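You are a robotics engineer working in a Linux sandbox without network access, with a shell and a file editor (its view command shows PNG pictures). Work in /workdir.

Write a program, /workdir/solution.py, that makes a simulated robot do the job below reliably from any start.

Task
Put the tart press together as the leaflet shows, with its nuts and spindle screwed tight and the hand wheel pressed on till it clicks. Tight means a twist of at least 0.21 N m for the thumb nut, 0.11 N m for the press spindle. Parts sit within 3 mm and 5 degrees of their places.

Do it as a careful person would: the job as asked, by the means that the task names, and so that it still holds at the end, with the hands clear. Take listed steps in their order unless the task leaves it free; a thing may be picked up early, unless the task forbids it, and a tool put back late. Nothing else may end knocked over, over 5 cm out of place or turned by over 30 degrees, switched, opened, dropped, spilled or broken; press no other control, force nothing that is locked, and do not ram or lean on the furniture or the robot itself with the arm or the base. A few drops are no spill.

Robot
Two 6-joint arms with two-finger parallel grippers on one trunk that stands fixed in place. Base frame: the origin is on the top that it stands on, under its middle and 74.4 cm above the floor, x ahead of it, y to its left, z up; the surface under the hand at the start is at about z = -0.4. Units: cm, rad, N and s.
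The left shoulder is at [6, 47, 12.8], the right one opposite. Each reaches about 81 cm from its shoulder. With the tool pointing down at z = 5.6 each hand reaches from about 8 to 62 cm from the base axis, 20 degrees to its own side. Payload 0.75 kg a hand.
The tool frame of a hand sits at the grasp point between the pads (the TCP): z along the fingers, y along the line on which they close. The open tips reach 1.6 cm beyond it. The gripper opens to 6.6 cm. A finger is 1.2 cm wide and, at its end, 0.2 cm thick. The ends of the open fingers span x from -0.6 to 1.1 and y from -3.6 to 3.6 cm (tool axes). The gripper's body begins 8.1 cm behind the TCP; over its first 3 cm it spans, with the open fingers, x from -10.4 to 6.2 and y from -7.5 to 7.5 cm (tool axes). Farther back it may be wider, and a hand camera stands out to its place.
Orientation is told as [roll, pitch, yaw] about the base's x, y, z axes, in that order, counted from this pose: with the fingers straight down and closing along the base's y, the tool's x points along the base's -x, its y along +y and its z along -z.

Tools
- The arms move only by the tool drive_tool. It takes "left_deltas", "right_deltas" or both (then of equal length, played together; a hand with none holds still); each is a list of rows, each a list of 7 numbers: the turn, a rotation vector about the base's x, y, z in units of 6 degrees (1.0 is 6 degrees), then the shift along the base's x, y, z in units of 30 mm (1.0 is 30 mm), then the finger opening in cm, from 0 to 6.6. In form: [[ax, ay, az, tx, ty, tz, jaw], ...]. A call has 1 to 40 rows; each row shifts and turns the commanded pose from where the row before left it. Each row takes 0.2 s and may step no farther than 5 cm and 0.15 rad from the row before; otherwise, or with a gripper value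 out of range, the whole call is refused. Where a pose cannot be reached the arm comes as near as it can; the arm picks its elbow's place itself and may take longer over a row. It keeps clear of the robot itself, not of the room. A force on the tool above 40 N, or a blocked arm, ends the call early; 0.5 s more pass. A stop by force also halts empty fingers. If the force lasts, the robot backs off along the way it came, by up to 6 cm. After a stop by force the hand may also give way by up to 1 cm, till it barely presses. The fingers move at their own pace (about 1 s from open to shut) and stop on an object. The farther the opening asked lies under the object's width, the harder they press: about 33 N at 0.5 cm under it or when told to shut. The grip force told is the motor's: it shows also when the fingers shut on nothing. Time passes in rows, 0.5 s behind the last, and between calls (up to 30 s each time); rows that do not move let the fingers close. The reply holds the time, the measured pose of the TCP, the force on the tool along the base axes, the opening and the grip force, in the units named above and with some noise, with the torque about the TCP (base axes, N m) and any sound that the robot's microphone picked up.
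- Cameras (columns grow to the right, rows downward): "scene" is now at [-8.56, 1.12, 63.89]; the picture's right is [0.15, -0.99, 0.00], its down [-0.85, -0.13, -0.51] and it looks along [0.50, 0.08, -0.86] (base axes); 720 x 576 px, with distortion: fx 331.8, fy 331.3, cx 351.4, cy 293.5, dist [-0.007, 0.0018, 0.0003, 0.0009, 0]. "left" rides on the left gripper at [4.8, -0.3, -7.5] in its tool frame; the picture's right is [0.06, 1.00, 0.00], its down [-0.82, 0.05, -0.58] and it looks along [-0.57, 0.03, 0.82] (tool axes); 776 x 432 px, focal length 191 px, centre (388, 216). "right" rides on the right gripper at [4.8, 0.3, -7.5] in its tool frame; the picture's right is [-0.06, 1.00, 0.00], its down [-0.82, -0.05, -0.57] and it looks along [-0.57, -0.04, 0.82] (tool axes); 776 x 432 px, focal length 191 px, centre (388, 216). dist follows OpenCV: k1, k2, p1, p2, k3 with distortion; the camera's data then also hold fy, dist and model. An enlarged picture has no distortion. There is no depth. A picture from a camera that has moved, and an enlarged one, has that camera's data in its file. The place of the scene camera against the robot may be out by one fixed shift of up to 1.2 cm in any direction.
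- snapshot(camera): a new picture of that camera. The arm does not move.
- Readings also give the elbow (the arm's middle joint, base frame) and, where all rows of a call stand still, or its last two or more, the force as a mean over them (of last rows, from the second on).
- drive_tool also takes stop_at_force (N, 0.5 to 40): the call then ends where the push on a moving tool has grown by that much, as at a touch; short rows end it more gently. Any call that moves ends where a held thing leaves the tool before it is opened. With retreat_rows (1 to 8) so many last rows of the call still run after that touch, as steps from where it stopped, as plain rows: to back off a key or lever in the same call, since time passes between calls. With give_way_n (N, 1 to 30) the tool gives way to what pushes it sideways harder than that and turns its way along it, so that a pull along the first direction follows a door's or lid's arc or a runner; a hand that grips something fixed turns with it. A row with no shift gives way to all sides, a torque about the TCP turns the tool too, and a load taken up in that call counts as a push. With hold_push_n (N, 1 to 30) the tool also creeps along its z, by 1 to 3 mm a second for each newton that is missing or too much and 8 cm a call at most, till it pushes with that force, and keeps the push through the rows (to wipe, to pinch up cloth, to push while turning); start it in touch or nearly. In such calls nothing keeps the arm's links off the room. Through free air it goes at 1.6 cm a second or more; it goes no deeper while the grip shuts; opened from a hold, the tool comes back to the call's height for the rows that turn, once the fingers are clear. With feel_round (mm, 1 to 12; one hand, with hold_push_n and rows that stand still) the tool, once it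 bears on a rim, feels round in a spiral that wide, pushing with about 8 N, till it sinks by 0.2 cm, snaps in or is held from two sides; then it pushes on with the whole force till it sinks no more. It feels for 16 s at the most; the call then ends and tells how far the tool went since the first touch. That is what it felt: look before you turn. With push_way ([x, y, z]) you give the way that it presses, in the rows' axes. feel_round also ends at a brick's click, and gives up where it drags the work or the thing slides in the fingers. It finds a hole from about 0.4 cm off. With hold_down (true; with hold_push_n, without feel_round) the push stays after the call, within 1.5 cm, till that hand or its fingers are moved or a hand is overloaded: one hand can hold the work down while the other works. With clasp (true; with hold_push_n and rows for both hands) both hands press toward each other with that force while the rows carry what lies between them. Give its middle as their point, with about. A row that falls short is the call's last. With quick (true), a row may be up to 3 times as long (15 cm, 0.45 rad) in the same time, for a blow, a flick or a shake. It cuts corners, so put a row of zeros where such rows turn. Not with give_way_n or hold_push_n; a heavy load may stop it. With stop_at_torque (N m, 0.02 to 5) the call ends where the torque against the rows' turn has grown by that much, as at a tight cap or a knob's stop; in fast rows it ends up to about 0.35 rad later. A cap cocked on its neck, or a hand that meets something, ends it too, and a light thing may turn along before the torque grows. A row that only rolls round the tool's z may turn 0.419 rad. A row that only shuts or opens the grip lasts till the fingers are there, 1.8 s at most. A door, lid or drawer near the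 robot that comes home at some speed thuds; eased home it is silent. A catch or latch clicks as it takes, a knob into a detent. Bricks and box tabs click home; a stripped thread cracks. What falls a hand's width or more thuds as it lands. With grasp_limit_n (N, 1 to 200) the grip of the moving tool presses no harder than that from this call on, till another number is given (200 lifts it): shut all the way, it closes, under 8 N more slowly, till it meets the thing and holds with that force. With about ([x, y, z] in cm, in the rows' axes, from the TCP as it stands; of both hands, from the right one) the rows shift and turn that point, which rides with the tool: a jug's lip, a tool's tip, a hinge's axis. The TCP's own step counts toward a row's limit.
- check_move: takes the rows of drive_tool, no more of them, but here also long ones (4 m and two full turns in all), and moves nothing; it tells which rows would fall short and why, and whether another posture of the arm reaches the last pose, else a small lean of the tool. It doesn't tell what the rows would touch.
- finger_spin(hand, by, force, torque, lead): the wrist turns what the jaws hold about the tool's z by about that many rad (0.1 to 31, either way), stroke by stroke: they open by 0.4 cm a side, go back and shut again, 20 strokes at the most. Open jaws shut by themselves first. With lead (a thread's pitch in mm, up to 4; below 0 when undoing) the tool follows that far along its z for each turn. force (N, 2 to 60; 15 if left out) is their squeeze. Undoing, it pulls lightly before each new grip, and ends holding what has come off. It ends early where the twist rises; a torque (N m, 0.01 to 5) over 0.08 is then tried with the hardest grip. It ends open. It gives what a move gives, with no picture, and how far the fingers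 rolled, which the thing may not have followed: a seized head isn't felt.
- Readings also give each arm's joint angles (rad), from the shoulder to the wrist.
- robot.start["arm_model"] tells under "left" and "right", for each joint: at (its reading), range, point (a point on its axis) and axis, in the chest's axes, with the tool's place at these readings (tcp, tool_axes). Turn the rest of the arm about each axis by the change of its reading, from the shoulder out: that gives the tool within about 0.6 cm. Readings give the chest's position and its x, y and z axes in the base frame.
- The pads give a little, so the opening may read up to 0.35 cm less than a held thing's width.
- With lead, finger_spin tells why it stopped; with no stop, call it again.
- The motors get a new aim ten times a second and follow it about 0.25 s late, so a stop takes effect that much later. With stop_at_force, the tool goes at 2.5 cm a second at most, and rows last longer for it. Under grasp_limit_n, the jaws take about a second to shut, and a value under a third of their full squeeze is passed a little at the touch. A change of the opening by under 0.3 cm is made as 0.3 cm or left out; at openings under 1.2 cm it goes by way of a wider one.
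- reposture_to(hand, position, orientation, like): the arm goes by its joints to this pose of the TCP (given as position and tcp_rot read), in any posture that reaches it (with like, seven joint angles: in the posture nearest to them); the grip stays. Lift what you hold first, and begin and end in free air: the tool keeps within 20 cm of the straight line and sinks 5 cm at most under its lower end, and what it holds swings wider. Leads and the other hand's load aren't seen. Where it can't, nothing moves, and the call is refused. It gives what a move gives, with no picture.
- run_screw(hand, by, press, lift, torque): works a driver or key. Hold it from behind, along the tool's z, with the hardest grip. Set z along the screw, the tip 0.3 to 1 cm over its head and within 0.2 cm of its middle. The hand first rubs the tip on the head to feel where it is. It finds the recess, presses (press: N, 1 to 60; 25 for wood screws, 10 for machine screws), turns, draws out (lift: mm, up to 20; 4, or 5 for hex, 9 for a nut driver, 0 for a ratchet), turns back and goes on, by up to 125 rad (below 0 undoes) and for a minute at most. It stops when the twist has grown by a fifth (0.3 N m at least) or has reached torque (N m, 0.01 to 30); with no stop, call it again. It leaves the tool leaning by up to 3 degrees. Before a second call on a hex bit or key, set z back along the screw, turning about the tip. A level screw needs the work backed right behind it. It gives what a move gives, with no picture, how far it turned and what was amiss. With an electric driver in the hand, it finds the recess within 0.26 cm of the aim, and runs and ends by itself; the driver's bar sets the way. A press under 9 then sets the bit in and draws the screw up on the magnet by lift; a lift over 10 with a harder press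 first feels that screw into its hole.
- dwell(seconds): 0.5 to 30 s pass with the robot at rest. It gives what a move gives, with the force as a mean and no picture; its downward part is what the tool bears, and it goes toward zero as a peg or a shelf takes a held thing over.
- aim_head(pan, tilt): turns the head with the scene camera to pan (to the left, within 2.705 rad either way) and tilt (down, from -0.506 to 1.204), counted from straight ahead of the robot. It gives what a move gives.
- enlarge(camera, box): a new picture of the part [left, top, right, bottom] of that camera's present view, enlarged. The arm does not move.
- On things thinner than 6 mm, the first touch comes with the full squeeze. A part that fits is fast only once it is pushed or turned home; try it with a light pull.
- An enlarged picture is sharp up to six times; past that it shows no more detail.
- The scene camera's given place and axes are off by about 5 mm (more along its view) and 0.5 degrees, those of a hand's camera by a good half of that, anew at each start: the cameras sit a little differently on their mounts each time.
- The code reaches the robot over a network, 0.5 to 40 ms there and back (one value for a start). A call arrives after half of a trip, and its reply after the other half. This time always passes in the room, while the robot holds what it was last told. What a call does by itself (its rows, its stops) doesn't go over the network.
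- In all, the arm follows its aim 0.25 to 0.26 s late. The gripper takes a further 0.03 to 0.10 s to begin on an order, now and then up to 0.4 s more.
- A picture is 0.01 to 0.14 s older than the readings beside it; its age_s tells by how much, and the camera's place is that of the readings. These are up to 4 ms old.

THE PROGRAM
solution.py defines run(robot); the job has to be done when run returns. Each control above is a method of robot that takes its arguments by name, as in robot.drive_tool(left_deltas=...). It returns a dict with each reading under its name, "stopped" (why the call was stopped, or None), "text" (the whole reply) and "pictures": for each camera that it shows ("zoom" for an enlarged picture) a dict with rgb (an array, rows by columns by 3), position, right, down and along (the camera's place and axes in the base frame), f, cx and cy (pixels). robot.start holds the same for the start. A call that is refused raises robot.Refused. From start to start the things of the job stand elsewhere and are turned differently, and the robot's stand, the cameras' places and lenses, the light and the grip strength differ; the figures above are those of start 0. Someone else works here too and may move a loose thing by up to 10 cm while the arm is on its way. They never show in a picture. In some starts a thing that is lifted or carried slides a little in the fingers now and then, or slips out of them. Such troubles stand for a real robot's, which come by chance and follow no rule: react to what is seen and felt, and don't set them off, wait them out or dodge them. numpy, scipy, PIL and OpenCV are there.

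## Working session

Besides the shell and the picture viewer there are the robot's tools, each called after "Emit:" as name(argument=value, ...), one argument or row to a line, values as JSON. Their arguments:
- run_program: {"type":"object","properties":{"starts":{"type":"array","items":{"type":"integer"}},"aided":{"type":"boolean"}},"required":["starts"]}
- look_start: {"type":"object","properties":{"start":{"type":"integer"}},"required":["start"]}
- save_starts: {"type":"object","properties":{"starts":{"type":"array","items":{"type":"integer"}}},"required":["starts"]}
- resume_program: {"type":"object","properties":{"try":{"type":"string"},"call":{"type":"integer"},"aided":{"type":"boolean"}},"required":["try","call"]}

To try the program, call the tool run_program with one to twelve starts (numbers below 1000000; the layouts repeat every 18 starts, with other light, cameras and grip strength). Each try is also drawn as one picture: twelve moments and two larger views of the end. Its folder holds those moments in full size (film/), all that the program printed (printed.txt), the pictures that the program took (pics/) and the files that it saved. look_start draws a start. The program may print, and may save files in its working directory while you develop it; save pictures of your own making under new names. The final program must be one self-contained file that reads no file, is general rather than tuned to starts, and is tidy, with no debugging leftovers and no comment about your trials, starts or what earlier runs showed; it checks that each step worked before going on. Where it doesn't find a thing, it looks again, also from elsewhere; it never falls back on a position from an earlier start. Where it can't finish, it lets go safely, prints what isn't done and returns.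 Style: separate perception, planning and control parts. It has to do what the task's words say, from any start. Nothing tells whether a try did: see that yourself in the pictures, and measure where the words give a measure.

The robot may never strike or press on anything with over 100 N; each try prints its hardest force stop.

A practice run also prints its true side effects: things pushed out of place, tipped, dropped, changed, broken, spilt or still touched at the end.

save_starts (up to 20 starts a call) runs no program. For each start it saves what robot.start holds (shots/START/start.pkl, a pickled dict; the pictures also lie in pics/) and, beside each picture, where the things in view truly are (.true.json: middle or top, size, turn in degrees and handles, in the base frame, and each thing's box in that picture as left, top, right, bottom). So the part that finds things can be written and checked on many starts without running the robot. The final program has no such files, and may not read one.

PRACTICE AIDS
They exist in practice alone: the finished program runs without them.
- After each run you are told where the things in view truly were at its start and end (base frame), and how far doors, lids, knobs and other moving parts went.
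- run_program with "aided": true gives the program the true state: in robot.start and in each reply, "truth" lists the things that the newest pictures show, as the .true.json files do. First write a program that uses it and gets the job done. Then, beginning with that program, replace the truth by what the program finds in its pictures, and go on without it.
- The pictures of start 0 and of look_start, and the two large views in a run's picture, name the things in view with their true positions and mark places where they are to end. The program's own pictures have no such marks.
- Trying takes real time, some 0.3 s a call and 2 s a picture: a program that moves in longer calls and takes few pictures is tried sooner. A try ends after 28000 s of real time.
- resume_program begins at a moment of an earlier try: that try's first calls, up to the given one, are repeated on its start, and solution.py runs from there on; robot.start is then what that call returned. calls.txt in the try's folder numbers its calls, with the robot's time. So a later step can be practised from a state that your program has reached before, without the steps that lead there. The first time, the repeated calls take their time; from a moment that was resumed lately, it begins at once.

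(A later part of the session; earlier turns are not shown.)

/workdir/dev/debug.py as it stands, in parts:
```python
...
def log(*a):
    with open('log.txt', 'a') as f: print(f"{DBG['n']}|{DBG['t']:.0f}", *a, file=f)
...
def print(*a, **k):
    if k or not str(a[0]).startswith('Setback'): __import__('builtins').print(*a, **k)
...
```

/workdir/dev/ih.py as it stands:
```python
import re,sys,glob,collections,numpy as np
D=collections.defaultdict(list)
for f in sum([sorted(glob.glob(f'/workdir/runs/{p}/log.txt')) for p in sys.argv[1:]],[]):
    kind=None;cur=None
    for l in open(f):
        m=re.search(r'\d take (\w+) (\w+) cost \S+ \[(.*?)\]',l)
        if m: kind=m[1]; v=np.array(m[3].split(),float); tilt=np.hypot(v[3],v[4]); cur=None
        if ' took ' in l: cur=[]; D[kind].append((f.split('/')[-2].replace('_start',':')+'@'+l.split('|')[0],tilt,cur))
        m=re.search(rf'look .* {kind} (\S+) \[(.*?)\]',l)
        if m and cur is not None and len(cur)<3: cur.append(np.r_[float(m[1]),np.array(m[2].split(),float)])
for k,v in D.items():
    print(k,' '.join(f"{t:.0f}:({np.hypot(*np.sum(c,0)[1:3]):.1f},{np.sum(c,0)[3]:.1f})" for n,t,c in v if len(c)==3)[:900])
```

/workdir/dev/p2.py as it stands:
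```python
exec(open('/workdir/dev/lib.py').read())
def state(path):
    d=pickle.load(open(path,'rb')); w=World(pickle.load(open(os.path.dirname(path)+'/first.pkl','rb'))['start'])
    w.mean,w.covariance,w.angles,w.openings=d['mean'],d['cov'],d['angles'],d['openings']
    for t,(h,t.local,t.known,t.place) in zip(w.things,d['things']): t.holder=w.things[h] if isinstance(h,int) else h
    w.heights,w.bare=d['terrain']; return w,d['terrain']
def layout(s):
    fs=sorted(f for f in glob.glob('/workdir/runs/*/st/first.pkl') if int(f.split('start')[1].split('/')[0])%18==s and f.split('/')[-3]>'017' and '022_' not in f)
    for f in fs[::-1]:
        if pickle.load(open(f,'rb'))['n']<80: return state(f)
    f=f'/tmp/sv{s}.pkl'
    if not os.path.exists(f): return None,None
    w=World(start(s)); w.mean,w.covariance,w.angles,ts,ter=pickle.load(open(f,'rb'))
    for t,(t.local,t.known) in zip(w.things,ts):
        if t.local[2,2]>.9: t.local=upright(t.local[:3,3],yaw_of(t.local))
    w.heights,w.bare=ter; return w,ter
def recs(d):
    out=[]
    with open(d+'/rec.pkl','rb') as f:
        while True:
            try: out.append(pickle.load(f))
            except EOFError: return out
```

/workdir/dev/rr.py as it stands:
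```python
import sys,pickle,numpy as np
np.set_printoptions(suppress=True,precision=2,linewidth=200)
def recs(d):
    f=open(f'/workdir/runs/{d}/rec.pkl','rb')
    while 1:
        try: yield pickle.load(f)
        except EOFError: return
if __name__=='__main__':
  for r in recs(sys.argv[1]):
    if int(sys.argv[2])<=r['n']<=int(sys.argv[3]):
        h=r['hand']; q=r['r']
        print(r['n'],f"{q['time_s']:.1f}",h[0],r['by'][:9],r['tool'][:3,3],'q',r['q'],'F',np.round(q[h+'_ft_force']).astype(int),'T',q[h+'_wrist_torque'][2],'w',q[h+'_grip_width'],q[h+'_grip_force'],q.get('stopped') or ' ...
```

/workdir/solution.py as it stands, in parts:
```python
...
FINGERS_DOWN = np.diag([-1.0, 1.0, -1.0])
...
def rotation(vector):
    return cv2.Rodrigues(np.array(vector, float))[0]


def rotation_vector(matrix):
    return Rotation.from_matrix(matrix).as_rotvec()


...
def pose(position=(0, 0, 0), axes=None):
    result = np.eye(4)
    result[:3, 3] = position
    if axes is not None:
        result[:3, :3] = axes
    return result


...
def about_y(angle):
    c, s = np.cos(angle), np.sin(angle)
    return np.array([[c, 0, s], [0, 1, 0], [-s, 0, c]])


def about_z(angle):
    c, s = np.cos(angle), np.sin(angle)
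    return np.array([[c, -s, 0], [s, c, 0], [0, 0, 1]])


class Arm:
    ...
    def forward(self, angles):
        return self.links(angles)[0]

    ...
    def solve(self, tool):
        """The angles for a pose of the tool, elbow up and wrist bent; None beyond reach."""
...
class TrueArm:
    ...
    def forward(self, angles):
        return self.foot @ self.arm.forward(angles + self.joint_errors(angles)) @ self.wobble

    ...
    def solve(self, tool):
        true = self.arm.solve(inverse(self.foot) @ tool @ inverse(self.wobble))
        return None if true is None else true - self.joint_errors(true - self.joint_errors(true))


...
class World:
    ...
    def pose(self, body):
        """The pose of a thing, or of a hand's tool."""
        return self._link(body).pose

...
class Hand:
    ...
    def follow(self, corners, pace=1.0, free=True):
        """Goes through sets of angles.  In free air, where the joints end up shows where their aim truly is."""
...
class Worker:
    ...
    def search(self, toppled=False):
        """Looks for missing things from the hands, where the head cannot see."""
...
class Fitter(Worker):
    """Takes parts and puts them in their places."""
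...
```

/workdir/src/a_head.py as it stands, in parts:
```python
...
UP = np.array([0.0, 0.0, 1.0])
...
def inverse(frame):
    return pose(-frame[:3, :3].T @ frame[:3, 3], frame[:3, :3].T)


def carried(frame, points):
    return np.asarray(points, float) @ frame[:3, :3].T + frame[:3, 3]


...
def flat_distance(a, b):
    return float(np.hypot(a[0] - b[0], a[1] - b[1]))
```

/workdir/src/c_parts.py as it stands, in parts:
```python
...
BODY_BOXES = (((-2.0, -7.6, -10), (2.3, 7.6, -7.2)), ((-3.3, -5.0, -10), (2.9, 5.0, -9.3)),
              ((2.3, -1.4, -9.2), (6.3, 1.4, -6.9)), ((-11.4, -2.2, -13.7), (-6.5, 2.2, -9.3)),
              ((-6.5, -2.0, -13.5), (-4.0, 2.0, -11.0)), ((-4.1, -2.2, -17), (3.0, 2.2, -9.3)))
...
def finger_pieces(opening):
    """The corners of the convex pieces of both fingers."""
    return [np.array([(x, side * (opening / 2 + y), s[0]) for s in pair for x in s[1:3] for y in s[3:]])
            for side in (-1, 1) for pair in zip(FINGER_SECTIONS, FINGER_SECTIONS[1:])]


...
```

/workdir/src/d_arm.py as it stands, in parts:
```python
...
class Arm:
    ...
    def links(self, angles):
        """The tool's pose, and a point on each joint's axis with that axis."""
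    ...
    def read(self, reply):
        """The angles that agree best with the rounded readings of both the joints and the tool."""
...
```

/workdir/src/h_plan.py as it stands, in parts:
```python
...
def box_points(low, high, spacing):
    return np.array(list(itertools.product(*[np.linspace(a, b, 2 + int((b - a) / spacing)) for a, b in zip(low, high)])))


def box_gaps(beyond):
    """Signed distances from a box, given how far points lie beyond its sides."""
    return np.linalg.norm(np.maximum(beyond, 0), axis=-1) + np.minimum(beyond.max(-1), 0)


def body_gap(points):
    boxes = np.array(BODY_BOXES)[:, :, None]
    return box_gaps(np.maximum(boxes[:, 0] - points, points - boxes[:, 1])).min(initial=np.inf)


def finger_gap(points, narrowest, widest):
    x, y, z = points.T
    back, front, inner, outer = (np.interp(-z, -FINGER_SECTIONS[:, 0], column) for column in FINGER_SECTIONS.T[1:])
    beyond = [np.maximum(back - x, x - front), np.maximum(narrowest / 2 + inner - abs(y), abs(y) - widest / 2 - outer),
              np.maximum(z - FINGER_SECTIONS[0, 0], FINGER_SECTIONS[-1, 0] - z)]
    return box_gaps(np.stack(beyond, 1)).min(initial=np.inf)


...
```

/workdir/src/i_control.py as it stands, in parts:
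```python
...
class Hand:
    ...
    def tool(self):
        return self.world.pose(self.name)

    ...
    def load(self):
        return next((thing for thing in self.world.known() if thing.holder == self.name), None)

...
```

View /tmp/m.png

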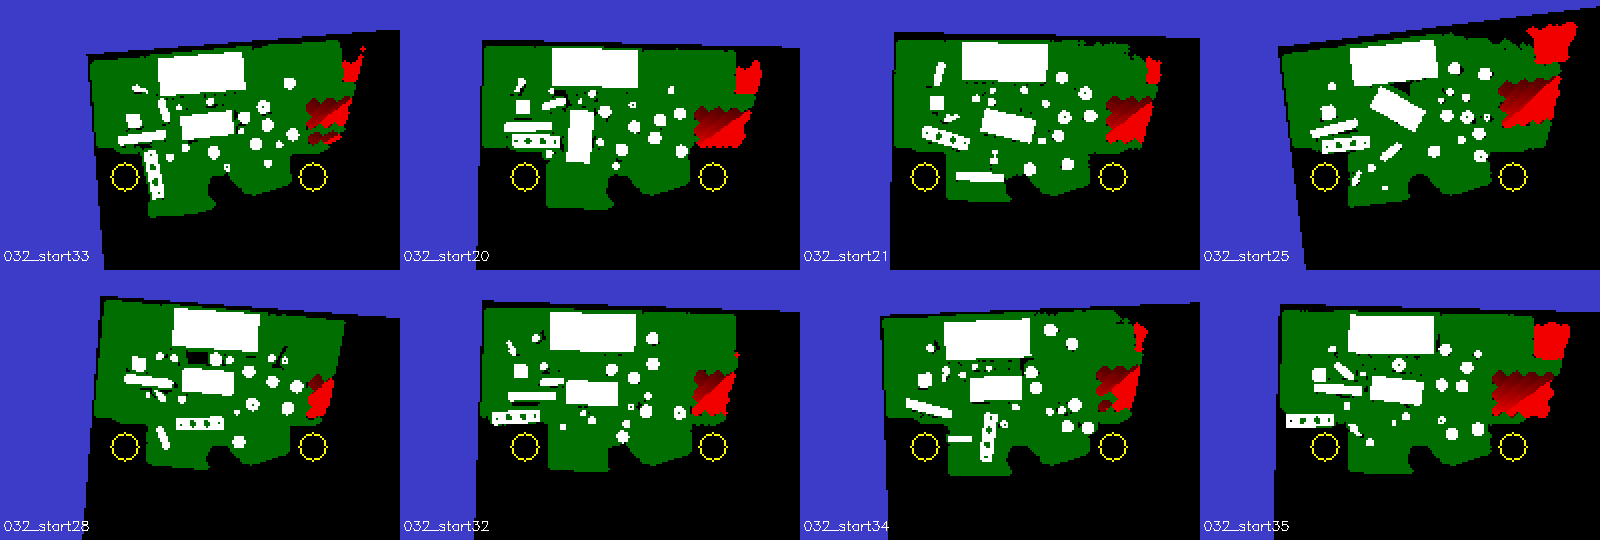

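```bash
cd /workdir && cat > dev/sa.py <<'E'
exec(open('/workdir/dev/p2.py').read())
rows=[]
for d in sorted(glob.glob('/workdir/runs/03[0-2]_start*')):
    try: w,_=state(d+'/st/first.pkl')
    except Exception as e: continue
    for r in recs(d):
        q=r['q']; 
        if max(q[2],r['aim'][2])<2.3 or r['r'].get('stopped'): continue
        arm=w.arms[r['hand']]; tool,pts,_=arm.links(q); back=inverse(tool)
        sh,el,wr=pts[0],pts[2],pts[3]
        g=[body_gap(carried(back,np.linspace(sh,sh*(1,1,0),8))),body_gap(carried(back,sh[None])),body_gap(carried(back,np.linspace(sh,el,30))),
           finger_gap(carried(back,np.linspace(sh,sh*(1,1,0),8)),6,6)]
        held=np.abs(r['aim']-q).max()>.06
        rows.append((held,d[-7:],r['n'],q,r['aim']-q,np.array(g),flat_distance(tool[:3,3],sh),tool[2,3]))
print(arm.kink,arm.upper,arm.fore,arm.tool,arm.shoulder,arm.limits)
for held in (True,False):
    R=[r for r in rows if r[0]==held]; R.sort(key=lambda r:r[5][1]); last=None
    k=0
    for r in R:
        if last is not None and np.abs(r[3]-last).max()<.15: continue
        last=r[3]; k+=1
        if k<30: print(*r[:6],f'{r[6]:.1f} {r[7]:.1f}')
E
python dev/sa.py
```

```text
0.19595495807859753 30.584041590345766 30.00444133790863 19.971364500203784 [ 6.   47.   12.81] [[-3.05  3.05]
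 [-1.82  1.22]
 [ 0.03  3.11]
 [-3.05  3.05]
 [-1.83  2.2 ]
 [-3.05  3.05]]
True start25 1135 [-2.66 -0.15  2.6   0.63  1.5  -2.41] [ 0.01  0.15  0.05  0.02 -0.16 -0.12] [7.8  7.8  7.71 9.15] 14.8 9.0
True start25 1137 [-1.79 -0.52  2.58  0.08  1.2  -1.28] [ 0.18 -0.01  0.09 -0.16 -0.2   0.13] [8.07 8.07 8.04 9.24] 14.4 7.9
True start33 420 [ 0.62 -0.63  2.82 -0.64  0.84 -1.61] [-0.07  0.07  0.08 -0.09 -0.17  0.03] [8.1  8.13 8.13 9.82] 17.9 5.7
True start25 1131 [-2.26 -0.35  2.6   0.43  1.25 -1.61] [ 0.05  0.02  0.03 -0.02 -0.09 -0.33] [8.34 8.34 8.28 9.19] 14.9 6.7
True start32 406 [ 0.01 -0.58  2.6   0.18  1.13  1.38] [ 0.    0.09  0.09  0.03 -0.18 -0.05] [8.41 8.41 8.41 9.94] 15.8 8.4
True start33 410 [ 0.87 -0.58  2.85 -0.87  0.99  1.72] [ 0.01  0.18  0.04 -0.1  -0.11  0.2 ] [ 8.42  8.42  8.42 10.14] 18.1 6.5
True start32 404 [ 0.05 -0.58  2.6   0.18  1.12 -1.73] [-0.01  0.08  0.09  0.02 -0.17 -0.05] [ 8.43  8.43  8.43 10.02] 16.0 8.2
True start32 414 [-0.27 -0.51  2.59  0.41  1.26 -2.14] [-0.01  0.12  0.11  0.05 -0.2  -0.12] [8.44 8.44 8.44 9.9 ] 15.6 9.0
True start25 1148 [-1.32 -0.36  2.6  -0.34  1.16  1.61] [-0.01  0.01  0.01 -0.01 -0.02  0.83] [8.46 8.46 8.46 9.76] 15.4 5.9
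True start33 414 [ 0.58 -0.67  2.83 -0.63  0.82  1.45] [ 0.01  0.13  0.05 -0.11 -0.12  0.18] [ 8.5   8.5   8.5  10.02] 17.8 5.9
True start25 1146 [-1.3  -0.32  2.61 -0.35  1.1  -0.7 ] [-0.01  0.06  0.03 -0.02 -0.09  0.04] [ 8.73  8.73  8.73 10.  ] 15.6 4.8
True start33 438 [ 0.51 -0.71  2.85 -0.61  0.8   1.35] [-0.02  0.12  0.05 -0.11 -0.14  0.13] [ 8.79  8.79  8.79 10.16] 17.7 5.8
True start25 1139 [-1.73 -0.36  2.57 -0.01  1.14  1.77] [ 0.01  0.01  0.01 -0.   -0.01  0.12] [ 8.96  8.96  8.96 10.39] 15.1 5.6
True start25 1153 [-1.71 -0.33  2.57 -0.01  1.11 -1.25] [ 0.    0.06  0.04 -0.   -0.1  -0.  ] [ 8.96  8.96  8.96 10.32] 15.2 4.9
True start35 557 [ 0.51 -0.56  2.6   0.01  1.09  2.05] [-0.01  0.09  0.1  -0.01 -0.19  0.  ] [8.96 8.96 8.96 9.87] 16.3 8.0
True start25 1152 [-1.71 -0.33  2.57 -0.01  1.11 -1.25] [ 0.    0.06  0.04  0.   -0.1  -0.  ] [ 8.96  8.96  8.96 10.32] 15.2 4.9
True start35 541 [ 0.5  -0.56  2.6   0.01  1.08  2.04] [ 0.    0.08  0.1  -0.   -0.18  0.  ] [8.98 8.98 8.98 9.92] 16.4 7.9
True start35 547 [ 0.56 -0.54  2.58 -0.02  1.11  1.55] [ 0.19  0.2   0.04 -0.15 -0.12 -2.3 ] [ 9.05  9.05  9.05 10.57] 16.3 8.1
True start32 394 [ 0.28 -0.49  2.64 -0.05  0.98  1.02] [ 0.02  0.01  0.03 -0.01 -0.04  0.74] [ 9.06  9.06  9.06 10.05] 16.4 5.6
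True start32 416 [-0.16 -0.51  2.54  0.32  1.33 -1.93] [ 1.06  0.4  -0.02 -0.81 -0.1   1.41] [ 9.07  9.07  8.94 10.22] 14.9 9.9
True start32 402 [ 0.54 -0.44  2.62 -0.24  1.06  1.31] [ 0.02  0.03  0.02 -0.03 -0.04  0.83] [ 9.08  9.08  9.08 10.18] 16.3 6.0
True start32 398 [ 0.31 -0.51  2.65 -0.05  0.99  0.97] [-0.01  0.02  0.03 -0.   -0.05  0.79] [9.09 9.09 9.09 9.94] 16.1 5.8
True start35 545 [ 0.51 -0.54  2.6   0.01  1.07  2.05] [-0.01  0.07  0.1  -0.   -0.17 -0.  ] [ 9.12  9.12  9.12 10.07] 16.5 7.6
True start35 549 [ 0.62 -0.51  2.57 -0.08  1.13  1.86] [ 0.11  0.15  0.07 -0.1  -0.13  0.52] [ 9.12  9.12  9.12 10.56] 16.2 7.9
True start25 1133 [-2.32 -0.33  2.61  0.46  1.27 -0.33] [-0.07  0.08  0.04  0.04 -0.06  1.32] [ 9.13  9.13  9.13 11.99] 14.8 6.7
True start35 555 [ 0.59 -0.51  2.56 -0.01  1.16 -0.93] [-0.26 -0.03  0.17  0.22 -0.29 -0.46] [ 9.56  9.56  9.56 10.49] 15.7 8.0
True start25 1127 [-2.55 -0.07  2.55  0.6   1.43 -2.39] [-0.09  0.07  0.11  0.05 -0.09 -0.14] [ 9.61  9.61  9.36 11.02] 15.8 7.4
True start32 410 [ 0.74 -0.28  2.56 -0.4   1.18  1.65] [ 0.05  0.03  0.02 -0.04 -0.03  0.82] [ 9.67  9.67  9.67 10.91] 16.4 5.8
True start25 1155 [-1.68 -0.47  2.63 -0.06  1.07  0.82] [ 0.02 -0.06  0.05 -0.02 -0.07  1.14] [ 9.7   9.7   9.7  10.04] 15.0 5.8
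False start33 422 [ 0.36 -0.45  2.64 -0.31  0.96 -2.25] [-0.01  0.01 -0.01  0.   -0.   -0.01] [ 7.33  7.33  7.33 12.4 ] 17.6 5.6
False start33 428 [ 0.36 -0.33  2.71 -0.36  0.8  -2.15] [-0.    0.01  0.   -0.01 -0.01  0.01] [ 7.46  7.74  7.74 12.26] 17.6 2.3
False start33 421 [ 0.6  -0.71  2.78 -0.58  0.92 -1.71] [ 0.02 -0.01 -0.02 -0.01  0.01  0.02] [7.79 7.82 7.82 9.68] 17.7 7.5
False start25 1136 [-2.65 -0.21  2.57  0.63  1.58 -2.36] [-0.   -0.02 -0.01  0.    0.01  0.01] [8.12 8.12 7.92 9.35] 14.9 10.9
False start33 408 [ 0.88 -0.59  2.85 -0.85  1.    1.7 ] [-0.01  0.04  0.01 -0.01 -0.03  0.01] [ 8.43  8.43  8.43 10.11] 18.0 6.6
False start33 412 [ 0.58 -0.67  2.83 -0.63  0.82  1.45] [-0.01 -0.01  0.    0.   -0.01 -0.01] [ 8.5   8.5   8.5  10.02] 17.8 5.9
False start25 1143 [-1.3  -0.33  2.6  -0.35  1.13 -0.7 ] [-0.   -0.01  0.01 -0.   -0.   -0.  ] [ 8.68  8.68  8.68 10.  ] 15.6 5.3
False start33 436 [ 0.51 -0.71  2.85 -0.61  0.8   1.35] [-0.02 -0.01  0.    0.01 -0.01 -0.03] [ 8.79  8.79  8.79 10.15] 17.7 5.8
False start25 1132 [-2.26 -0.41  2.57  0.42  1.33 -1.58] [ 0.   -0.01 -0.02 -0.    0.    0.02] [8.84 8.84 8.51 9.75] 14.7 8.6
False start33 439 [ 0.49 -0.78  2.8  -0.54  0.89  1.24] [ 0.02 -0.   -0.01 -0.01  0.    0.02] [ 8.86  8.86  8.86 10.18] 17.7 8.0
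False start33 411 [ 0.88 -0.65  2.81 -0.82  1.08  1.62] [-0.01 -0.02 -0.02  0.   -0.   -0.01] [ 8.87  8.87  8.81 10.09] 18.0 8.4
False start25 1147 [-1.3  -0.36  2.57 -0.33  1.19 -0.73] [ 0.   -0.03 -0.01 -0.    0.01  0.  ] [ 8.93  8.93  8.93 10.18] 15.7 6.6
False start25 1150 [-1.71 -0.35  2.57 -0.01  1.13 -1.24] [-0.    0.    0.    0.   -0.01 -0.01] [ 8.94  8.94  8.94 10.31] 15.1 5.4
False start25 1149 [-1.32 -0.42  2.56 -0.33  1.25  1.58] [-0.   -0.02 -0.01 -0.    0.   -0.  ] [ 8.94  8.94  8.85 10.18] 15.4 7.9
False start25 1138 [-1.79 -0.55  2.53  0.08  1.29 -1.27] [ 0.   -0.02 -0.01 -0.   -0.    0.01] [ 9.09  9.09  8.79 10.01] 14.4 9.8
False start32 407 [ 0.02 -0.61  2.55  0.17  1.21  1.4 ] [-0.   -0.02 -0.02 -0.    0.01  0.01] [ 9.17  9.17  9.16 10.53] 15.9 10.2
False start32 405 [ 0.05 -0.61  2.55  0.18  1.2  -1.72] [ 0.   -0.02 -0.01 -0.    0.01  0.01] [ 9.19  9.19  9.19 10.56] 16.1 10.1
False start32 415 [-0.27 -0.55  2.54  0.41  1.34 -2.1 ] [ 0.   -0.02 -0.01 -0.    0.   -0.  ] [ 9.26  9.26  9.14 10.56] 15.6 11.0
False start25 1154 [-1.71 -0.39  2.54 -0.01  1.2  -1.24] [ 0.   -0.02 -0.01 -0.    0.   -0.01] [ 9.27  9.27  9.21 10.65] 15.1 6.9
False start32 399 [ 0.31 -0.56  2.6  -0.05  1.09  0.97] [ 0.   -0.01 -0.01 -0.    0.    0.  ] [ 9.3  9.3  9.3 10. ] 16.1 7.8
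False start32 403 [ 0.54 -0.5   2.58 -0.23  1.15  1.3 ] [-0.   -0.01 -0.01 -0.    0.01 -0.01] [ 9.37  9.37  9.37 10.22] 16.2 7.9
False start25 1134 [-2.33 -0.39  2.57  0.44  1.36 -0.3 ] [ 0.01 -0.01 -0.01  0.   -0.    0.02] [ 9.38  9.38  9.3  12.  ] 14.6 8.8
False start25 1142 [-1.73 -0.4   2.53 -0.01  1.23  1.77] [ 0.   -0.03 -0.01 -0.    0.01  0.  ] [ 9.45  9.45  9.36 10.77] 15.0 7.4
False start35 546 [ 0.51 -0.59  2.56  0.01  1.15  2.06] [-0.   -0.01 -0.02 -0.    0.01 -0.  ] [ 9.51  9.51  9.51 10.46] 16.3 9.4
False start25 1128 [-2.55 -0.14  2.53  0.6   1.51 -2.34] [-0.   -0.01 -0.01 -0.    0.01  0.  ] [ 9.73  9.73  9.42 11.09] 15.9 9.3
False start35 550 [ 0.63 -0.55  2.52 -0.07  1.22  1.85] [ 0.   -0.02 -0.01  0.    0.   -0.  ] [ 9.83  9.83  9.74 11.22] 16.1 9.9
False start25 1130 [-2.46 -0.27  2.56  0.53  1.43 -0.42] [ 0.   -0.02 -0.01  0.   -0.   -0.  ] [ 9.84  9.84  9.66 12.28] 15.0 8.8
False start34 230 [ 0.93 -0.39  2.73 -0.04  0.78  0.02] [-0.01  0.02  0.    0.01 -0.01 -0.01] [ 9.72  9.87  9.87 13.83] 16.3 2.1
False start34 226 [ 0.94 -0.49  2.66 -0.05  0.94  0.03] [-0.02 -0.    0.01  0.01 -0.02 -0.02] [ 9.88  9.88  9.88 13.99] 16.4 5.1
```

```bash
cd /workdir && cp -r src bak/src032 && cat > /tmp/e1.py <<'E'

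def run(robot):
    f=Fitter(robot); h=f.hands['left']; out=[]
    a=h.arm
    def post(bearing, reach, height, yaw=0.0, tilt=0.0):
        return pose(a.shoulder*(1,1,0)+about_z(bearing)@(reach,0,height), about_z(bearing)@about_y(-tilt)@about_z(yaw)@FINGERS_DOWN)
    h.follow([a.solve(post(-.8,28,29))])
    def check(tools):
        rows=[]; tools=[a.forward(h.aim)]+tools
        for p,q in zip(tools,tools[1:]):
            rows.append([*map(float,np.r_[rotation_vector(q[:3,:3]@p[:3,:3].T)/np.radians(6),(q-p)[:3,3]/3]),6.6])
        return robot.check_move(left_deltas=rows)
    t=time.time()
    for yaw in (0,1.57):
        r=check([post(-.8,26,5,yaw)]+[post(-.8,x,5,yaw) for x in np.arange(20,11,-1.)])
        log(time.time()-t,{k:v for k,v in r.items() if k!='pictures'})
E
cat src/*.py > solution.py; echo "RESUME=None" >> solution.py; cat dev/debug.py /tmp/e1.py >> solution.py
```

```text
(no output)
```

Emit:
run_program(
  starts=[0],
)

```text
start 0: the program ran to its end; ended at 2 s after 3 calls; force stops 0; side effects: none; picture: runs/033_start0/film.png
truly, at the start (base frame, cm): tart press base middle [39.3, 13.4, 7.9], turned -93.0 degrees; centring peg middle [48.9, 22.4, 0.4], turned 146.0 degrees; cup die middle [25.4, -15.6, 0.9], turned 173.0 degrees; fluted tart tin middle [47.6, -21.2, 0.6], turned -179.0 degrees; pillar spring middle [50.8, -14.0, 3.1], turned 16.0 degrees; guide bush middle [20.6, 16.3, 0.7], turned 64.0 degrees; shell punch middle [34.9, -15.5, 2.3], turned -53.0 degrees; centring peg middle [41.4, -6.4, 0.4], turned -138.0 degrees; cup die middle [25.7, 6.0, 0.9], turned 112.0 degrees; fluted tart tin middle [49.2, -1.5, 0.6], turned 118.0 degrees; pillar spring middle [27.5, -22.5, 3.1], turned 85.0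 degrees; guide bush middle [17.6, 7.3, 0.7], turned 20.0 degrees; shell punch middle [9.9, -28.0, 2.3], turned 97.0 degrees; punch plate middle [16.9, 26.2, 0.2], turned 160.0 degrees; pressure bar middle [47.8, 37.3, 0.2], turned 132.0 degrees; press bridge middle [38.1, 40.4, 0.8], turned -89.0 degrees
truly, at the end (base frame, cm): tart press base middle [39.3, 13.4, 7.9], turned -93.0 degrees; centring peg middle [48.9, 22.4, 0.4], turned 146.0 degrees; cup die middle [25.4, -15.6, 0.9], turned 173.0 degrees; fluted tart tin middle [47.6, -21.2, 0.6], turned -179.0 degrees; pillar spring middle [50.8, -14.0, 3.1], turned 16.0 degrees; guide bush middle [20.6, 16.3, 0.7], turned 64.0 degrees; shell punch middle [34.9, -15.5, 2.3], turned -53.0 degrees; centring peg middle [41.4, -6.4, 0.4], turned -138.0 degrees; cup die middle [25.7, 6.0, 0.9], turned 112.0 degrees; fluted tart tin middle [49.2, -1.5, 0.6], turned 118.0 degrees; pillar spring middle [27.5, -22.5, 3.1], turned 85.0 degrees; guide bush middle [17.6, 7.3, 0.7], turned 20.0 degrees; shell punch middle [9.9, -28.0, 2.3], turned 97.0 degrees; punch plate middle [16.9, 26.2, 0.2], turned 160.0 degrees; pressure bar middle [47.8, 37.3, 0.2], turned 132.0 degrees; press bridge middle [38.1, 40.4, 0.8], turned -89.0 degrees
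```

```bash
cd /workdir && cat runs/033_start0/log.txt | cut -c1-1800
```

```text
0|0 0.09934687614440918 {'stopped': None, 'text': "left hand would fall short: row 10 (row 10: the arm would meet the robot's body; short by 0.9 cm and 0.0 rad; no clear posture reaches the last pose from here)", 'left hand would fall short': "row 10 (row 10: the arm would meet the robot's body; short by 0.9 cm and 0.0 rad; no clear posture reaches the last pose from here)"}
0|0 0.22779273986816406 {'stopped': None, 'text': "left hand would fall short: row 5, 6, 7, 8, 9, 10 (row 5: the arm would meet the robot's body; short by 0.4 cm and 0.0 rad; no clear posture reaches the last pose from here)", 'left hand would fall short': "row 5, 6, 7, 8, 9, 10 (row 5: the arm would meet the robot's body; short by 0.4 cm and 0.0 rad; no clear posture reaches the last pose from here)"}
```

```bash
cd /workdir && python - <<'E'
s=open('/tmp/e1.py').read()
s=s[:s.index('    for yaw in (0,1.57)')]+'''    import re
    rng=np.random.default_rng(0)
    xs=np.arange(22,5,-.5)
    def one(b,z,yaw,tilt,side):
        def P(x): 
            T=post(b,x,z,yaw,tilt); T[:3,:3]=about_z(b)@rotation((side,0,0))@about_z(-b)@T[:3,:3]; return T
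        r=check([post(b,28,20),P(27)]+[P(x) for x in xs])
        m=re.search(r'short: row (\\d+)',r['text'])
        out.append((b,z,yaw,tilt,side,int(m[1]) if m else 99,r['text'],[P(27)]+[P(x) for x in xs]))
    for z in (1,5,9,16):
        for yaw in np.arange(-2.8,2.9,.4): one(-.8,z,yaw,0,0)
    for i in range(700): one(rng.uniform(-2.4,1.4),rng.choice([rng.uniform(.5,8),rng.uniform(.5,25)]),rng.uniform(-2.7,2.7),rng.uniform(-.8,.2),rng.normal(0,.25))
    pickle.dump(out,open('sa.pkl','wb')); log(time.time()-t)
'''
open('/tmp/e1.py','w').write(s)
E
cat src/*.py > solution.py; echo "RESUME=None" >> solution.py; cat dev/debug.py /tmp/e1.py >> solution.py
```

```text
(no output)
```

Emit:
resume_program(
  try="033_start0",
  call=0,
)

```text
refused: call: 1 to 3 in that try
```

Emit:
run_program(
  starts=[0],
)

```text
start 0: the program ran to its end; ended at 16 s after 761 calls; force stops 0; side effects: none; picture: runs/034_start0/film.png
truly, at the start (base frame, cm): tart press base middle [39.3, 13.4, 7.9], turned -93.0 degrees; centring peg middle [48.9, 22.4, 0.4], turned 146.0 degrees; cup die middle [25.4, -15.6, 0.9], turned 173.0 degrees; fluted tart tin middle [47.6, -21.2, 0.6], turned -179.0 degrees; pillar spring middle [50.8, -14.0, 3.1], turned 16.0 degrees; guide bush middle [20.6, 16.3, 0.7], turned 64.0 degrees; shell punch middle [34.9, -15.5, 2.3], turned -53.0 degrees; centring peg middle [41.4, -6.4, 0.4], turned -138.0 degrees; cup die middle [25.7, 6.0, 0.9], turned 112.0 degrees; fluted tart tin middle [49.2, -1.5, 0.6], turned 118.0 degrees; pillar spring middle [27.5, -22.5, 3.1], turned 85.0 degrees; guide bush middle [17.6, 7.3, 0.7], turned 20.0 degrees; shell punch middle [9.9, -28.0, 2.3], turned 97.0 degrees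; punch plate middle [16.9, 26.2, 0.2], turned 160.0 degrees; pressure bar middle [47.8, 37.3, 0.2], turned 132.0 degrees; press bridge middle [38.1, 40.4, 0.8], turned -89.0 degrees
truly, at the end (base frame, cm): tart press base middle [39.3, 13.4, 7.9], turned -93.0 degrees; centring peg middle [48.9, 22.4, 0.4], turned 146.0 degrees; cup die middle [25.4, -15.6, 0.9], turned 173.0 degrees; fluted tart tin middle [47.6, -21.2, 0.6], turned -179.0 degrees; pillar spring middle [50.8, -14.0, 3.1], turned 16.0 degrees; guide bush middle [20.6, 16.3, 0.7], turned 64.0 degrees; shell punch middle [34.9, -15.5, 2.3], turned -53.0 degrees; centring peg middle [41.4, -6.4, 0.4], turned -138.0 degrees; cup die middle [25.7, 6.0, 0.9], turned 112.0 degrees; fluted tart tin middle [49.2, -1.5, 0.6], turned 118.0 degrees; pillar spring middle [27.5, -22.5, 3.1], turned 85.0 degrees; guide bush middle [17.6, 7.3, 0.7], turned 20.0 degrees; shell punch middle [9.9, -28.0, 2.3], turned 97.0 degrees; punch plate middle [16.9, 26.2, 0.2], turned 160.0 degrees; pressure bar middle [47.8, 37.3, 0.2], turned 132.0 degrees; press bridge middle [38.1, 40.4, 0.8], turned -89.0 degrees
```

```bash
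cd /workdir && cat runs/034_start0/log.txt; cat > dev/sa2.py <<'E'
exec(open('/workdir/dev/p2.py').read())
import re
out=pickle.load(open('/workdir/runs/034_start0/sa.pkl','rb'))
xs=np.r_[28,27,np.arange(22,5,-.5)]
for z in (1,5,9,16): print(z,[xs[o[5]-1] if o[5]<99 else 0 for o in out[:60] if o[1]==z])
print(collections.Counter(re.sub(r'[\d.]+','',o[6].split('(')[-1].split(';')[0]) for o in out))
E
python dev/sa2.py | sed 's/np.float64//g'
```

```text
0|0 149.2119014263153
1 [(16.0), (17.0), (18.5), (18.5), (18.0), (16.5), (16.5), (16.5), (15.5), (17.5), (18.5), (18.5), (18.0), (16.5), (16.0)]
5 [(14.0), (16.0), (17.0), (16.5), (17.0), (15.5), (13.5), (12.5), (14.0), (16.5), (17.0), (17.0), (17.0), (15.5), (13.0)]
9 [(12.5), (14.0), (15.0), (15.0), (15.0), (14.0), (12.5), (11.5), (13.5), (14.5), (15.0), (15.0), (14.5), (13.0), (11.5)]
16 [0, 0, (5.5), (5.5), (5.5), 0, 0, 0, 0, 0, (5.5), (5.5), 0, 0, 0]
Counter({"row : the arm would meet the robot's body": 633, 'every row is in reach': 113, ' is at the shoulder)': 14})
```

```bash
cd /workdir && cat >> dev/sa2.py <<'E'
from scipy.optimize import minimize
B=[(o,o[7][o[5]-2]) for o in out if 3<o[5]<99 and 'body' in o[6]]
print(len(B)); sh=np.array([6,47,0.])
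HULL=np.concatenate([box_points(*b,1.5) for b in BODY_BOXES]); FING=np.concatenate(finger_pieces(6.6))
def gaps(p,T,pts):
    x=carried(T,pts)-sh; c=np.array([p[3],0,0])
    return box_gaps(np.abs(x-c)-np.abs([p[0],p[1],p[2]])).min()
def allg(p): return np.array([min(gaps(p,T,HULL),gaps(p,T,FING)+p[4]) for o,T in B])
for lo,hi in ((-2.4,-1.6),(-1.6,-.81),(-.79,0),(0,.8),(.8,1.4)):
    S=[(o,T) for o,T in B if lo<o[0]<hi and o[1]<8]; print(lo,hi,len(S),np.percentile([flat_distance(T[:3,3],sh) for o,T in S],[5,50,95]))
r=minimize(lambda p:np.abs(allg(p)-np.median(allg(p))).mean(),[7,7,9,0,0],method='Nelder-Mead',options=dict(maxfev=300,initial_simplex=np.r_[[[7,7,9,0,0]],[7,7,9,0,0]+2*np.eye(5)])); print(r.x,r.fun,np.percentile(allg(r.x),[1,5,25,50,75,95,99,100]))
E
python dev/sa2.py | tail -8
```

```text
Counter({"row : the arm would meet the robot's body": 633, 'every row is in reach': 113, ' is at the shoulder)': 14})
632
-2.4 -1.6 88 [12.49 14.99 17.49]
-1.6 -0.81 96 [11.87 13.49 16.49]
-0.79 0 98 [11.92 14.5  17.99]
0 0.8 100 [12.5  15.01 18.5 ]
0.8 1.4 93 [12.01 14.01 17.51]
[ 3.65  2.91  6.14  0.12 -0.97] 0.5370275288437636 [ 3.26  4.28  5.46  5.78  6.13  6.97  7.42 10.39]
```

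```bash
cd /workdir && python - <<'E'
exec(open('/workdir/dev/sa2.py').read().split('def gaps')[0].replace('print(','(lambda *a:0)('))
def g(T,h,m):
    pts=carried(inverse(T),np.linspace(sh,sh+UP*h,12))
    return min(body_gap(pts),finger_gap(pts,0,6.6)+m)
for h in (6,8,9,10,11,12,13):
  for m in (-1,0,1):
    G=np.array([g(T,h,m) for o,T in B]); print(h,m,np.abs(G-np.median(G)).mean().round(2),np.percentile(G,[1,5,25,50,75,95,99,100]))
G=np.array([g(T,9,0) for o,T in B])
a=layout(0)[0].arms['left']
for i in np.argsort(-G)[:14]: print(G[i].round(1),np.round(B[i][0][:5],2),flat_distance(B[i][1][:3,3],sh),a.solve(B[i][1]))
E
```

```text
6 -1 0.95 [ 6.26  6.64  9.15  9.92 10.53 11.22 11.53 12.05]
6 0 0.93 [ 7.04  7.58  9.82 10.65 11.18 11.81 12.25 12.93]
6 1 0.99 [ 7.58  8.43 10.22 11.14 11.83 12.54 12.82 13.49]
8 -1 1.1 [ 4.9   5.44  8.71  9.64 10.17 10.8  11.19 11.93]
8 0 1.12 [ 5.8   6.39  9.1  10.21 10.84 11.43 11.94 12.54]
8 1 1.24 [ 6.53  7.19  9.35 10.53 11.37 12.22 12.53 12.82]
9 -1 1.19 [ 4.23  4.88  8.5   9.51 10.06 10.68 11.05 11.82]
9 0 1.25 [ 5.16  5.79  8.84 10.01 10.7  11.36 11.78 12.26]
9 1 1.37 [ 5.96  6.69  8.94 10.24 11.28 12.2  12.47 12.82]
10 -1 1.3 [ 3.53  4.44  8.27  9.34  9.98 10.62 10.91 11.68]
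10 0 1.37 [ 4.53  5.31  8.54  9.77 10.63 11.26 11.76 12.06]
10 1 1.5 [ 5.29  6.05  8.6  10.02 11.15 12.18 12.46 12.83]
11 -1 1.41 [ 2.9   4.1   7.9   9.19  9.96 10.57 10.89 11.68]
11 0 1.5 [ 3.9   4.86  8.15  9.74 10.56 11.23 11.67 11.97]
11 1 1.62 [ 4.84  5.55  8.24  9.91 11.05 12.14 12.45 12.82]
12 -1 1.52 [ 2.12  3.6   7.72  9.16  9.92 10.56 10.89 11.64]
12 0 1.61 [ 3.12  4.56  7.88  9.69 10.54 11.23 11.64 11.97]
12 1 1.71 [ 4.11  5.17  7.9   9.78 10.93 12.14 12.45 12.82]
13 -1 1.61 [ 1.59  3.11  7.59  9.12  9.91 10.54 10.89 11.6 ]
13 0 1.7 [ 2.59  4.09  7.73  9.64 10.49 11.23 11.61 11.97]
13 1 1.8 [ 3.44  4.87  7.77  9.72 10.83 12.13 12.43 12.84]
12.3 [ 0.28  3.42  0.84 -0.15 -0.58] 16.00273439885674 [ 0.79 -0.1   2.56 -0.44  1.17 -0.01]
12.2 [-2.24  6.97 -1.01 -0.14  0.49] 16.492159482330116 [-2.69 -0.26  2.51  0.39  1.27  0.33]
12.1 [-0.03  2.26 -0.82 -0.24  0.39] 15.499684640669143 [-0.39 -0.12  2.57  0.31  1.08  0.22]
12.0 [ 0.88  2.36 -0.64 -0.27  0.  ] 15.507703598783348 [ 0.88 -0.19  2.58  0.    1.02  0.63]
11.8 [ 0.77  3.78 -0.36 -0.67 -0.15] 14.006950104264137 [ 0.86  0.05  2.4  -0.06  1.37  0.53]
11.8 [-0.88  2.86 -2.4  -0.41  0.18] 14.492323433600472 [-1.02 -0.11  2.52  0.12  1.16  2.15]
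11.8 [-2.27  5.97  0.22 -0.5   0.26] 13.492363300278127 [-2.47 -0.14  2.47  0.13  1.37 -0.55]
11.8 [ 0.82  5.    1.94 -0.33 -0.15] 15.507337383136036 [ 0.95 -0.21  2.5  -0.1   1.2  -1.74]
11.8 [ 0.73  7.23  1.14 -0.23  0.3 ] 15.506673236083238 [ 0.45 -0.31  2.5   0.23  1.27 -1.56]
11.7 [ 0.69  6.35  0.91 -0.21  0.5 ] 15.506349829181298 [ 0.25 -0.22  2.51  0.35  1.29 -1.58]
11.7 [ 0.54  6.66 -1.11 -0.52 -0.63] 15.505130053842397 [ 0.92  0.03  2.36 -0.29  1.5   1.8 ]
11.6 [ 0.01  4.61 -2.14 -0.3  -0.54] 15.000056670156685 [ 0.44 -0.1   2.51 -0.34  1.28  2.85]
11.6 [ 0.46  5.83  0.44 -0.67 -0.  ] 14.004402012247484 [ 0.46 -0.02  2.39 -0.    1.44 -0.43]
11.6 [-0.44  4.18  2.31 -0.26  0.07] 14.995779731109264 [-0.5  -0.27  2.56  0.06  1.11 -2.42]
```

```bash
cd /workdir && grep -h "left the tool" runs/0[23]*/log.txt | grep SETBACK | wc -l; grep -l "left the tool" runs/*/log.txt; cd dev; python rr.py 032_start33 268 277; grep -n "left the tool" ../runs/032_start28/log.txt | grep SETB | cut -c1-60; grep -A14 "SETBACK.*left the tool" ../runs/032_start28/log.txt | cut -c1-170
```

```text
5
runs/017_start0/log.txt
runs/028_start9/log.txt
runs/032_start28/log.txt
runs/032_start33/log.txt
268 364.3 l send [18.29  2.29  3.54] q [-1.33  0.5   1.54  0.04  1.05  0.06] F [ 0 -3  6] T 0.01 w 6.61 0.2  
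269 365.3 l send [18.26  2.38  3.29] q [-1.33  0.5   1.55  0.04  1.04  0.06] F [ 0 -2  5] T -0.02 w 6.61 0.1  
270 366.2 l send [18.26  2.35  3.02] q [-1.33  0.51  1.55  0.04  1.04  0.06] F [ 1 -3  4] T -0.01 w 6.61 0.0  
271 368.3 l send [18.23  2.38  2.87] q [-1.33  0.51  1.56  0.04  1.03  0.05] F [ 0 -1  6] T -0.02 w 5.22 6.6  
272 370.1 l send [18.28  2.38  6.27] q [-1.33  0.46  1.52  0.04  1.12  0.05] F [ 0  1 -8] T 0.03 w 5.22 6.9  
274 374.0 l send [32.59  2.19 10.41] q [-1.06  0.62  1.1   0.05  1.37 -0.11] F [ 3 -7  4] T 0.02 w 2.87 0.0 stopped in row 10 (left hand): the held thing left the tool; the commanded pose is now the measured one 
275 376.0 l new [32.59  2.14 10.41] q [-1.06  0.62  1.1   0.05  1.37 -0.11] F [ 1 -4  1] T 0.0 w 0.0 1.0  
276 377.2 l send [32.6   2.19 10.29] q [-1.06  0.62  1.1   0.05  1.37 -0.11] F [ 2 -4  1] T -0.01 w 1.3 0.1  
277 378.7 l send [32.72  2.03 13.12] q [-1.06  0.6   1.05  0.05  1.43 -0.11] F [ 0  1 -8] T 0.02 w 1.3 0.1  
111:349|448 SETBACK the right arm was stopped in row 2 (righ
223:678|885 SETBACK the right arm was stopped in row 6 (righ
233:698|920 SETBACK the right arm was stopped in row 6 (righ
349|448 SETBACK the right arm was stopped in row 2 (right hand): the held thing left the tool; the commanded pose is now the measured one
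351|451 STEP recovered
353|456   look tool [0.7 -0.6 0.1 0.1 -0.0 0.1] base 0.89 [0.1 0.0 -0.0] tin 0.96 [1.1 0.1 1.4 0.2 -0.0 0.0]
358|461   desc 5 to 0.60 got 0.53 [0.8 0.4 0.2 0.2 0.1] [0.0 0.9 4.8]
363|466   desc 5 to -0.80 got -0.85 [0.4 -0.8 -0.4 0.3 -0.1] [-0.3 1.9 5.5]
366|469   look tool [-0.7 0.3 -0.3 -0.0 0.0 -0.1] base 0.00 [-0.3 -1.0 0.0] tin 0.96 [-1.8 1.1 -0.0 0.0 -0.0 0.0]
366|469 put tin None [118.3 -88.8 -0.0 -0.0 -0.0 -4.2]
366|469 take tin left cost 1.4 [115.8 -88.8 29.7 0.0 0.0 0.8] [-1.5 0.9 0.9 0.0 1.4 1.6]
369|481   look tool [1.1 0.4 -0.1 0.1 0.0 0.0] base 0.00 [0.0 -0.1 -0.0] tin 0.95 [-0.5 0.4 0.0 -0.0 -0.0 -0.0]
373|486   desc 4 to 0.00 got -0.00 [0.2 0.1 -0.3 0.0 -0.1] [-1.7 25.7 -0.9]
374|488   took 5.32 8.1
376|489   look tool [0.4 0.1 -0.2 0.1 0.0 -0.0] base 0.00 [0.0 -0.0 -0.0] tin 0.96 [-0.2 -0.1 0.2 -0.2 -0.4 -0.0]
378|495   look tool [0.5 -0.3 -0.2 -0.1 -0.0 -0.0] base 0.86 [-0.0 -0.1 -0.0] tin 0.96 [-0.0 0.0 -0.0 0.0 0.4 0.0]
383|500   desc 5 to 1.48 got 1.54 [0.1 -0.1 0.2 0.1 0.0] [2.2 -3.7 5.9]
384|500   look tool [-0.0 -0.1 0.2 -0.0 0.0 0.0] base 0.86 [-0.0 0.1 0.0] tin 0.96 [-0.1 0.0 -0.1 0.1 0.5 0.0]
--
678|885 SETBACK the right arm was stopped in row 6 (right hand): the held thing left the tool; the commanded pose is now the measured one
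679|887 FORGET punch [433.5 -154.4 37.7 -0.1 0.0 0.4]
681|890 STEP recovered
688|896 detect scene missing [] new punch[43.7 -16.2]
688|896 detect scene missing [] new
688|896 take punch right cost 1.8 [458.9 -202.5 39.1 -13.6 26.2 118.1] [0.4 0.6 1.5 0.5 1.2 1.2]
690|910   look tool [-0.8 0.6 -0.6 -0.2 -0.1 0.1] base 0.00 [0.0 0.0 0.0] punch 0.88 [-0.3 0.5 1.1 -0.1 0.3 -0.1]
696|916   desc 6 to 0.00 got -0.03 [-0.1 0.2 0.2 0.2 0.3] [3.1 2.1 4.9]
697|918   took 5.09 22.4
698|920 ! drive_tool {} stopped in row 6 (right hand): the held thing left the tool; the commanded pose is now the measured one {} 
698|920 SETBACK the right arm was stopped in row 6 (right hand): the held thing left the tool; the commanded pose is now the measured one
699|922 FORGET punch [436.5 -162.5 47.8 25.4 -53.8 -152.2]
701|925 STEP recovered
708|932 detect scene missing [] new punch[44.5 -18.0]
708|932 detect scene missing [] new
708|932 take punch right cost 2.1 [468.5 -212.1 42.2 -12.3 16.5 -53.2] [0.4 0.6 1.4 0.3 1.3 -2.0]
710|946   look tool [0.7 -0.8 -0.7 0.1 0.2 0.1] base 0.77 [0.0 -0.1 0.0] punch 0.87 [-0.6 0.0 0.2 0.1 0.5 -0.1]
715|951   desc 5 to 0.00 got -0.05 [1.1 -0.1 0.2 -0.5 0.2] [-2.7 -3.5 3.9]
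716|953   took 5.09 22.6
718|954   look tool [0.3 -0.4 -0.1 -0.1 -0.1 0.1] base 0.73 [-0.0 -0.0 0.0] punch 0.87 [0.2 -0.7 0.1 -0.6 -0.3 0.1]
720|964   look tool [0.0 -0.0 -0.0 -0.0 -0.0 -0.0] base 0.00 [0.0 0.0 0.0] punch 0.88 [-0.1 1.6 0.1 0.8 0.1 -0.0]
726|970   desc 6 to 0.60 got 0.55 [-0.9 -0.1 0.3 -0.2 -0.1] [2.3 3.4 4.5]
731|975   desc 5 to -0.80 got -0.04 [-1.4 -4.7 -0.6 -0.6 0.7] [2.6 1.4 14.4]
735|979   look tool [-0.6 -1.0 -0.4 0.0 -0.1 -0.0] base 0.00 [-0.8 0.2 0.0] punch 0.90 [2.9 1.9 -0.0 0.1 -0.0 -0.0]
735|979 put punch None [151.1 3.2 -0.0 0.0 -0.1 38.2]
```

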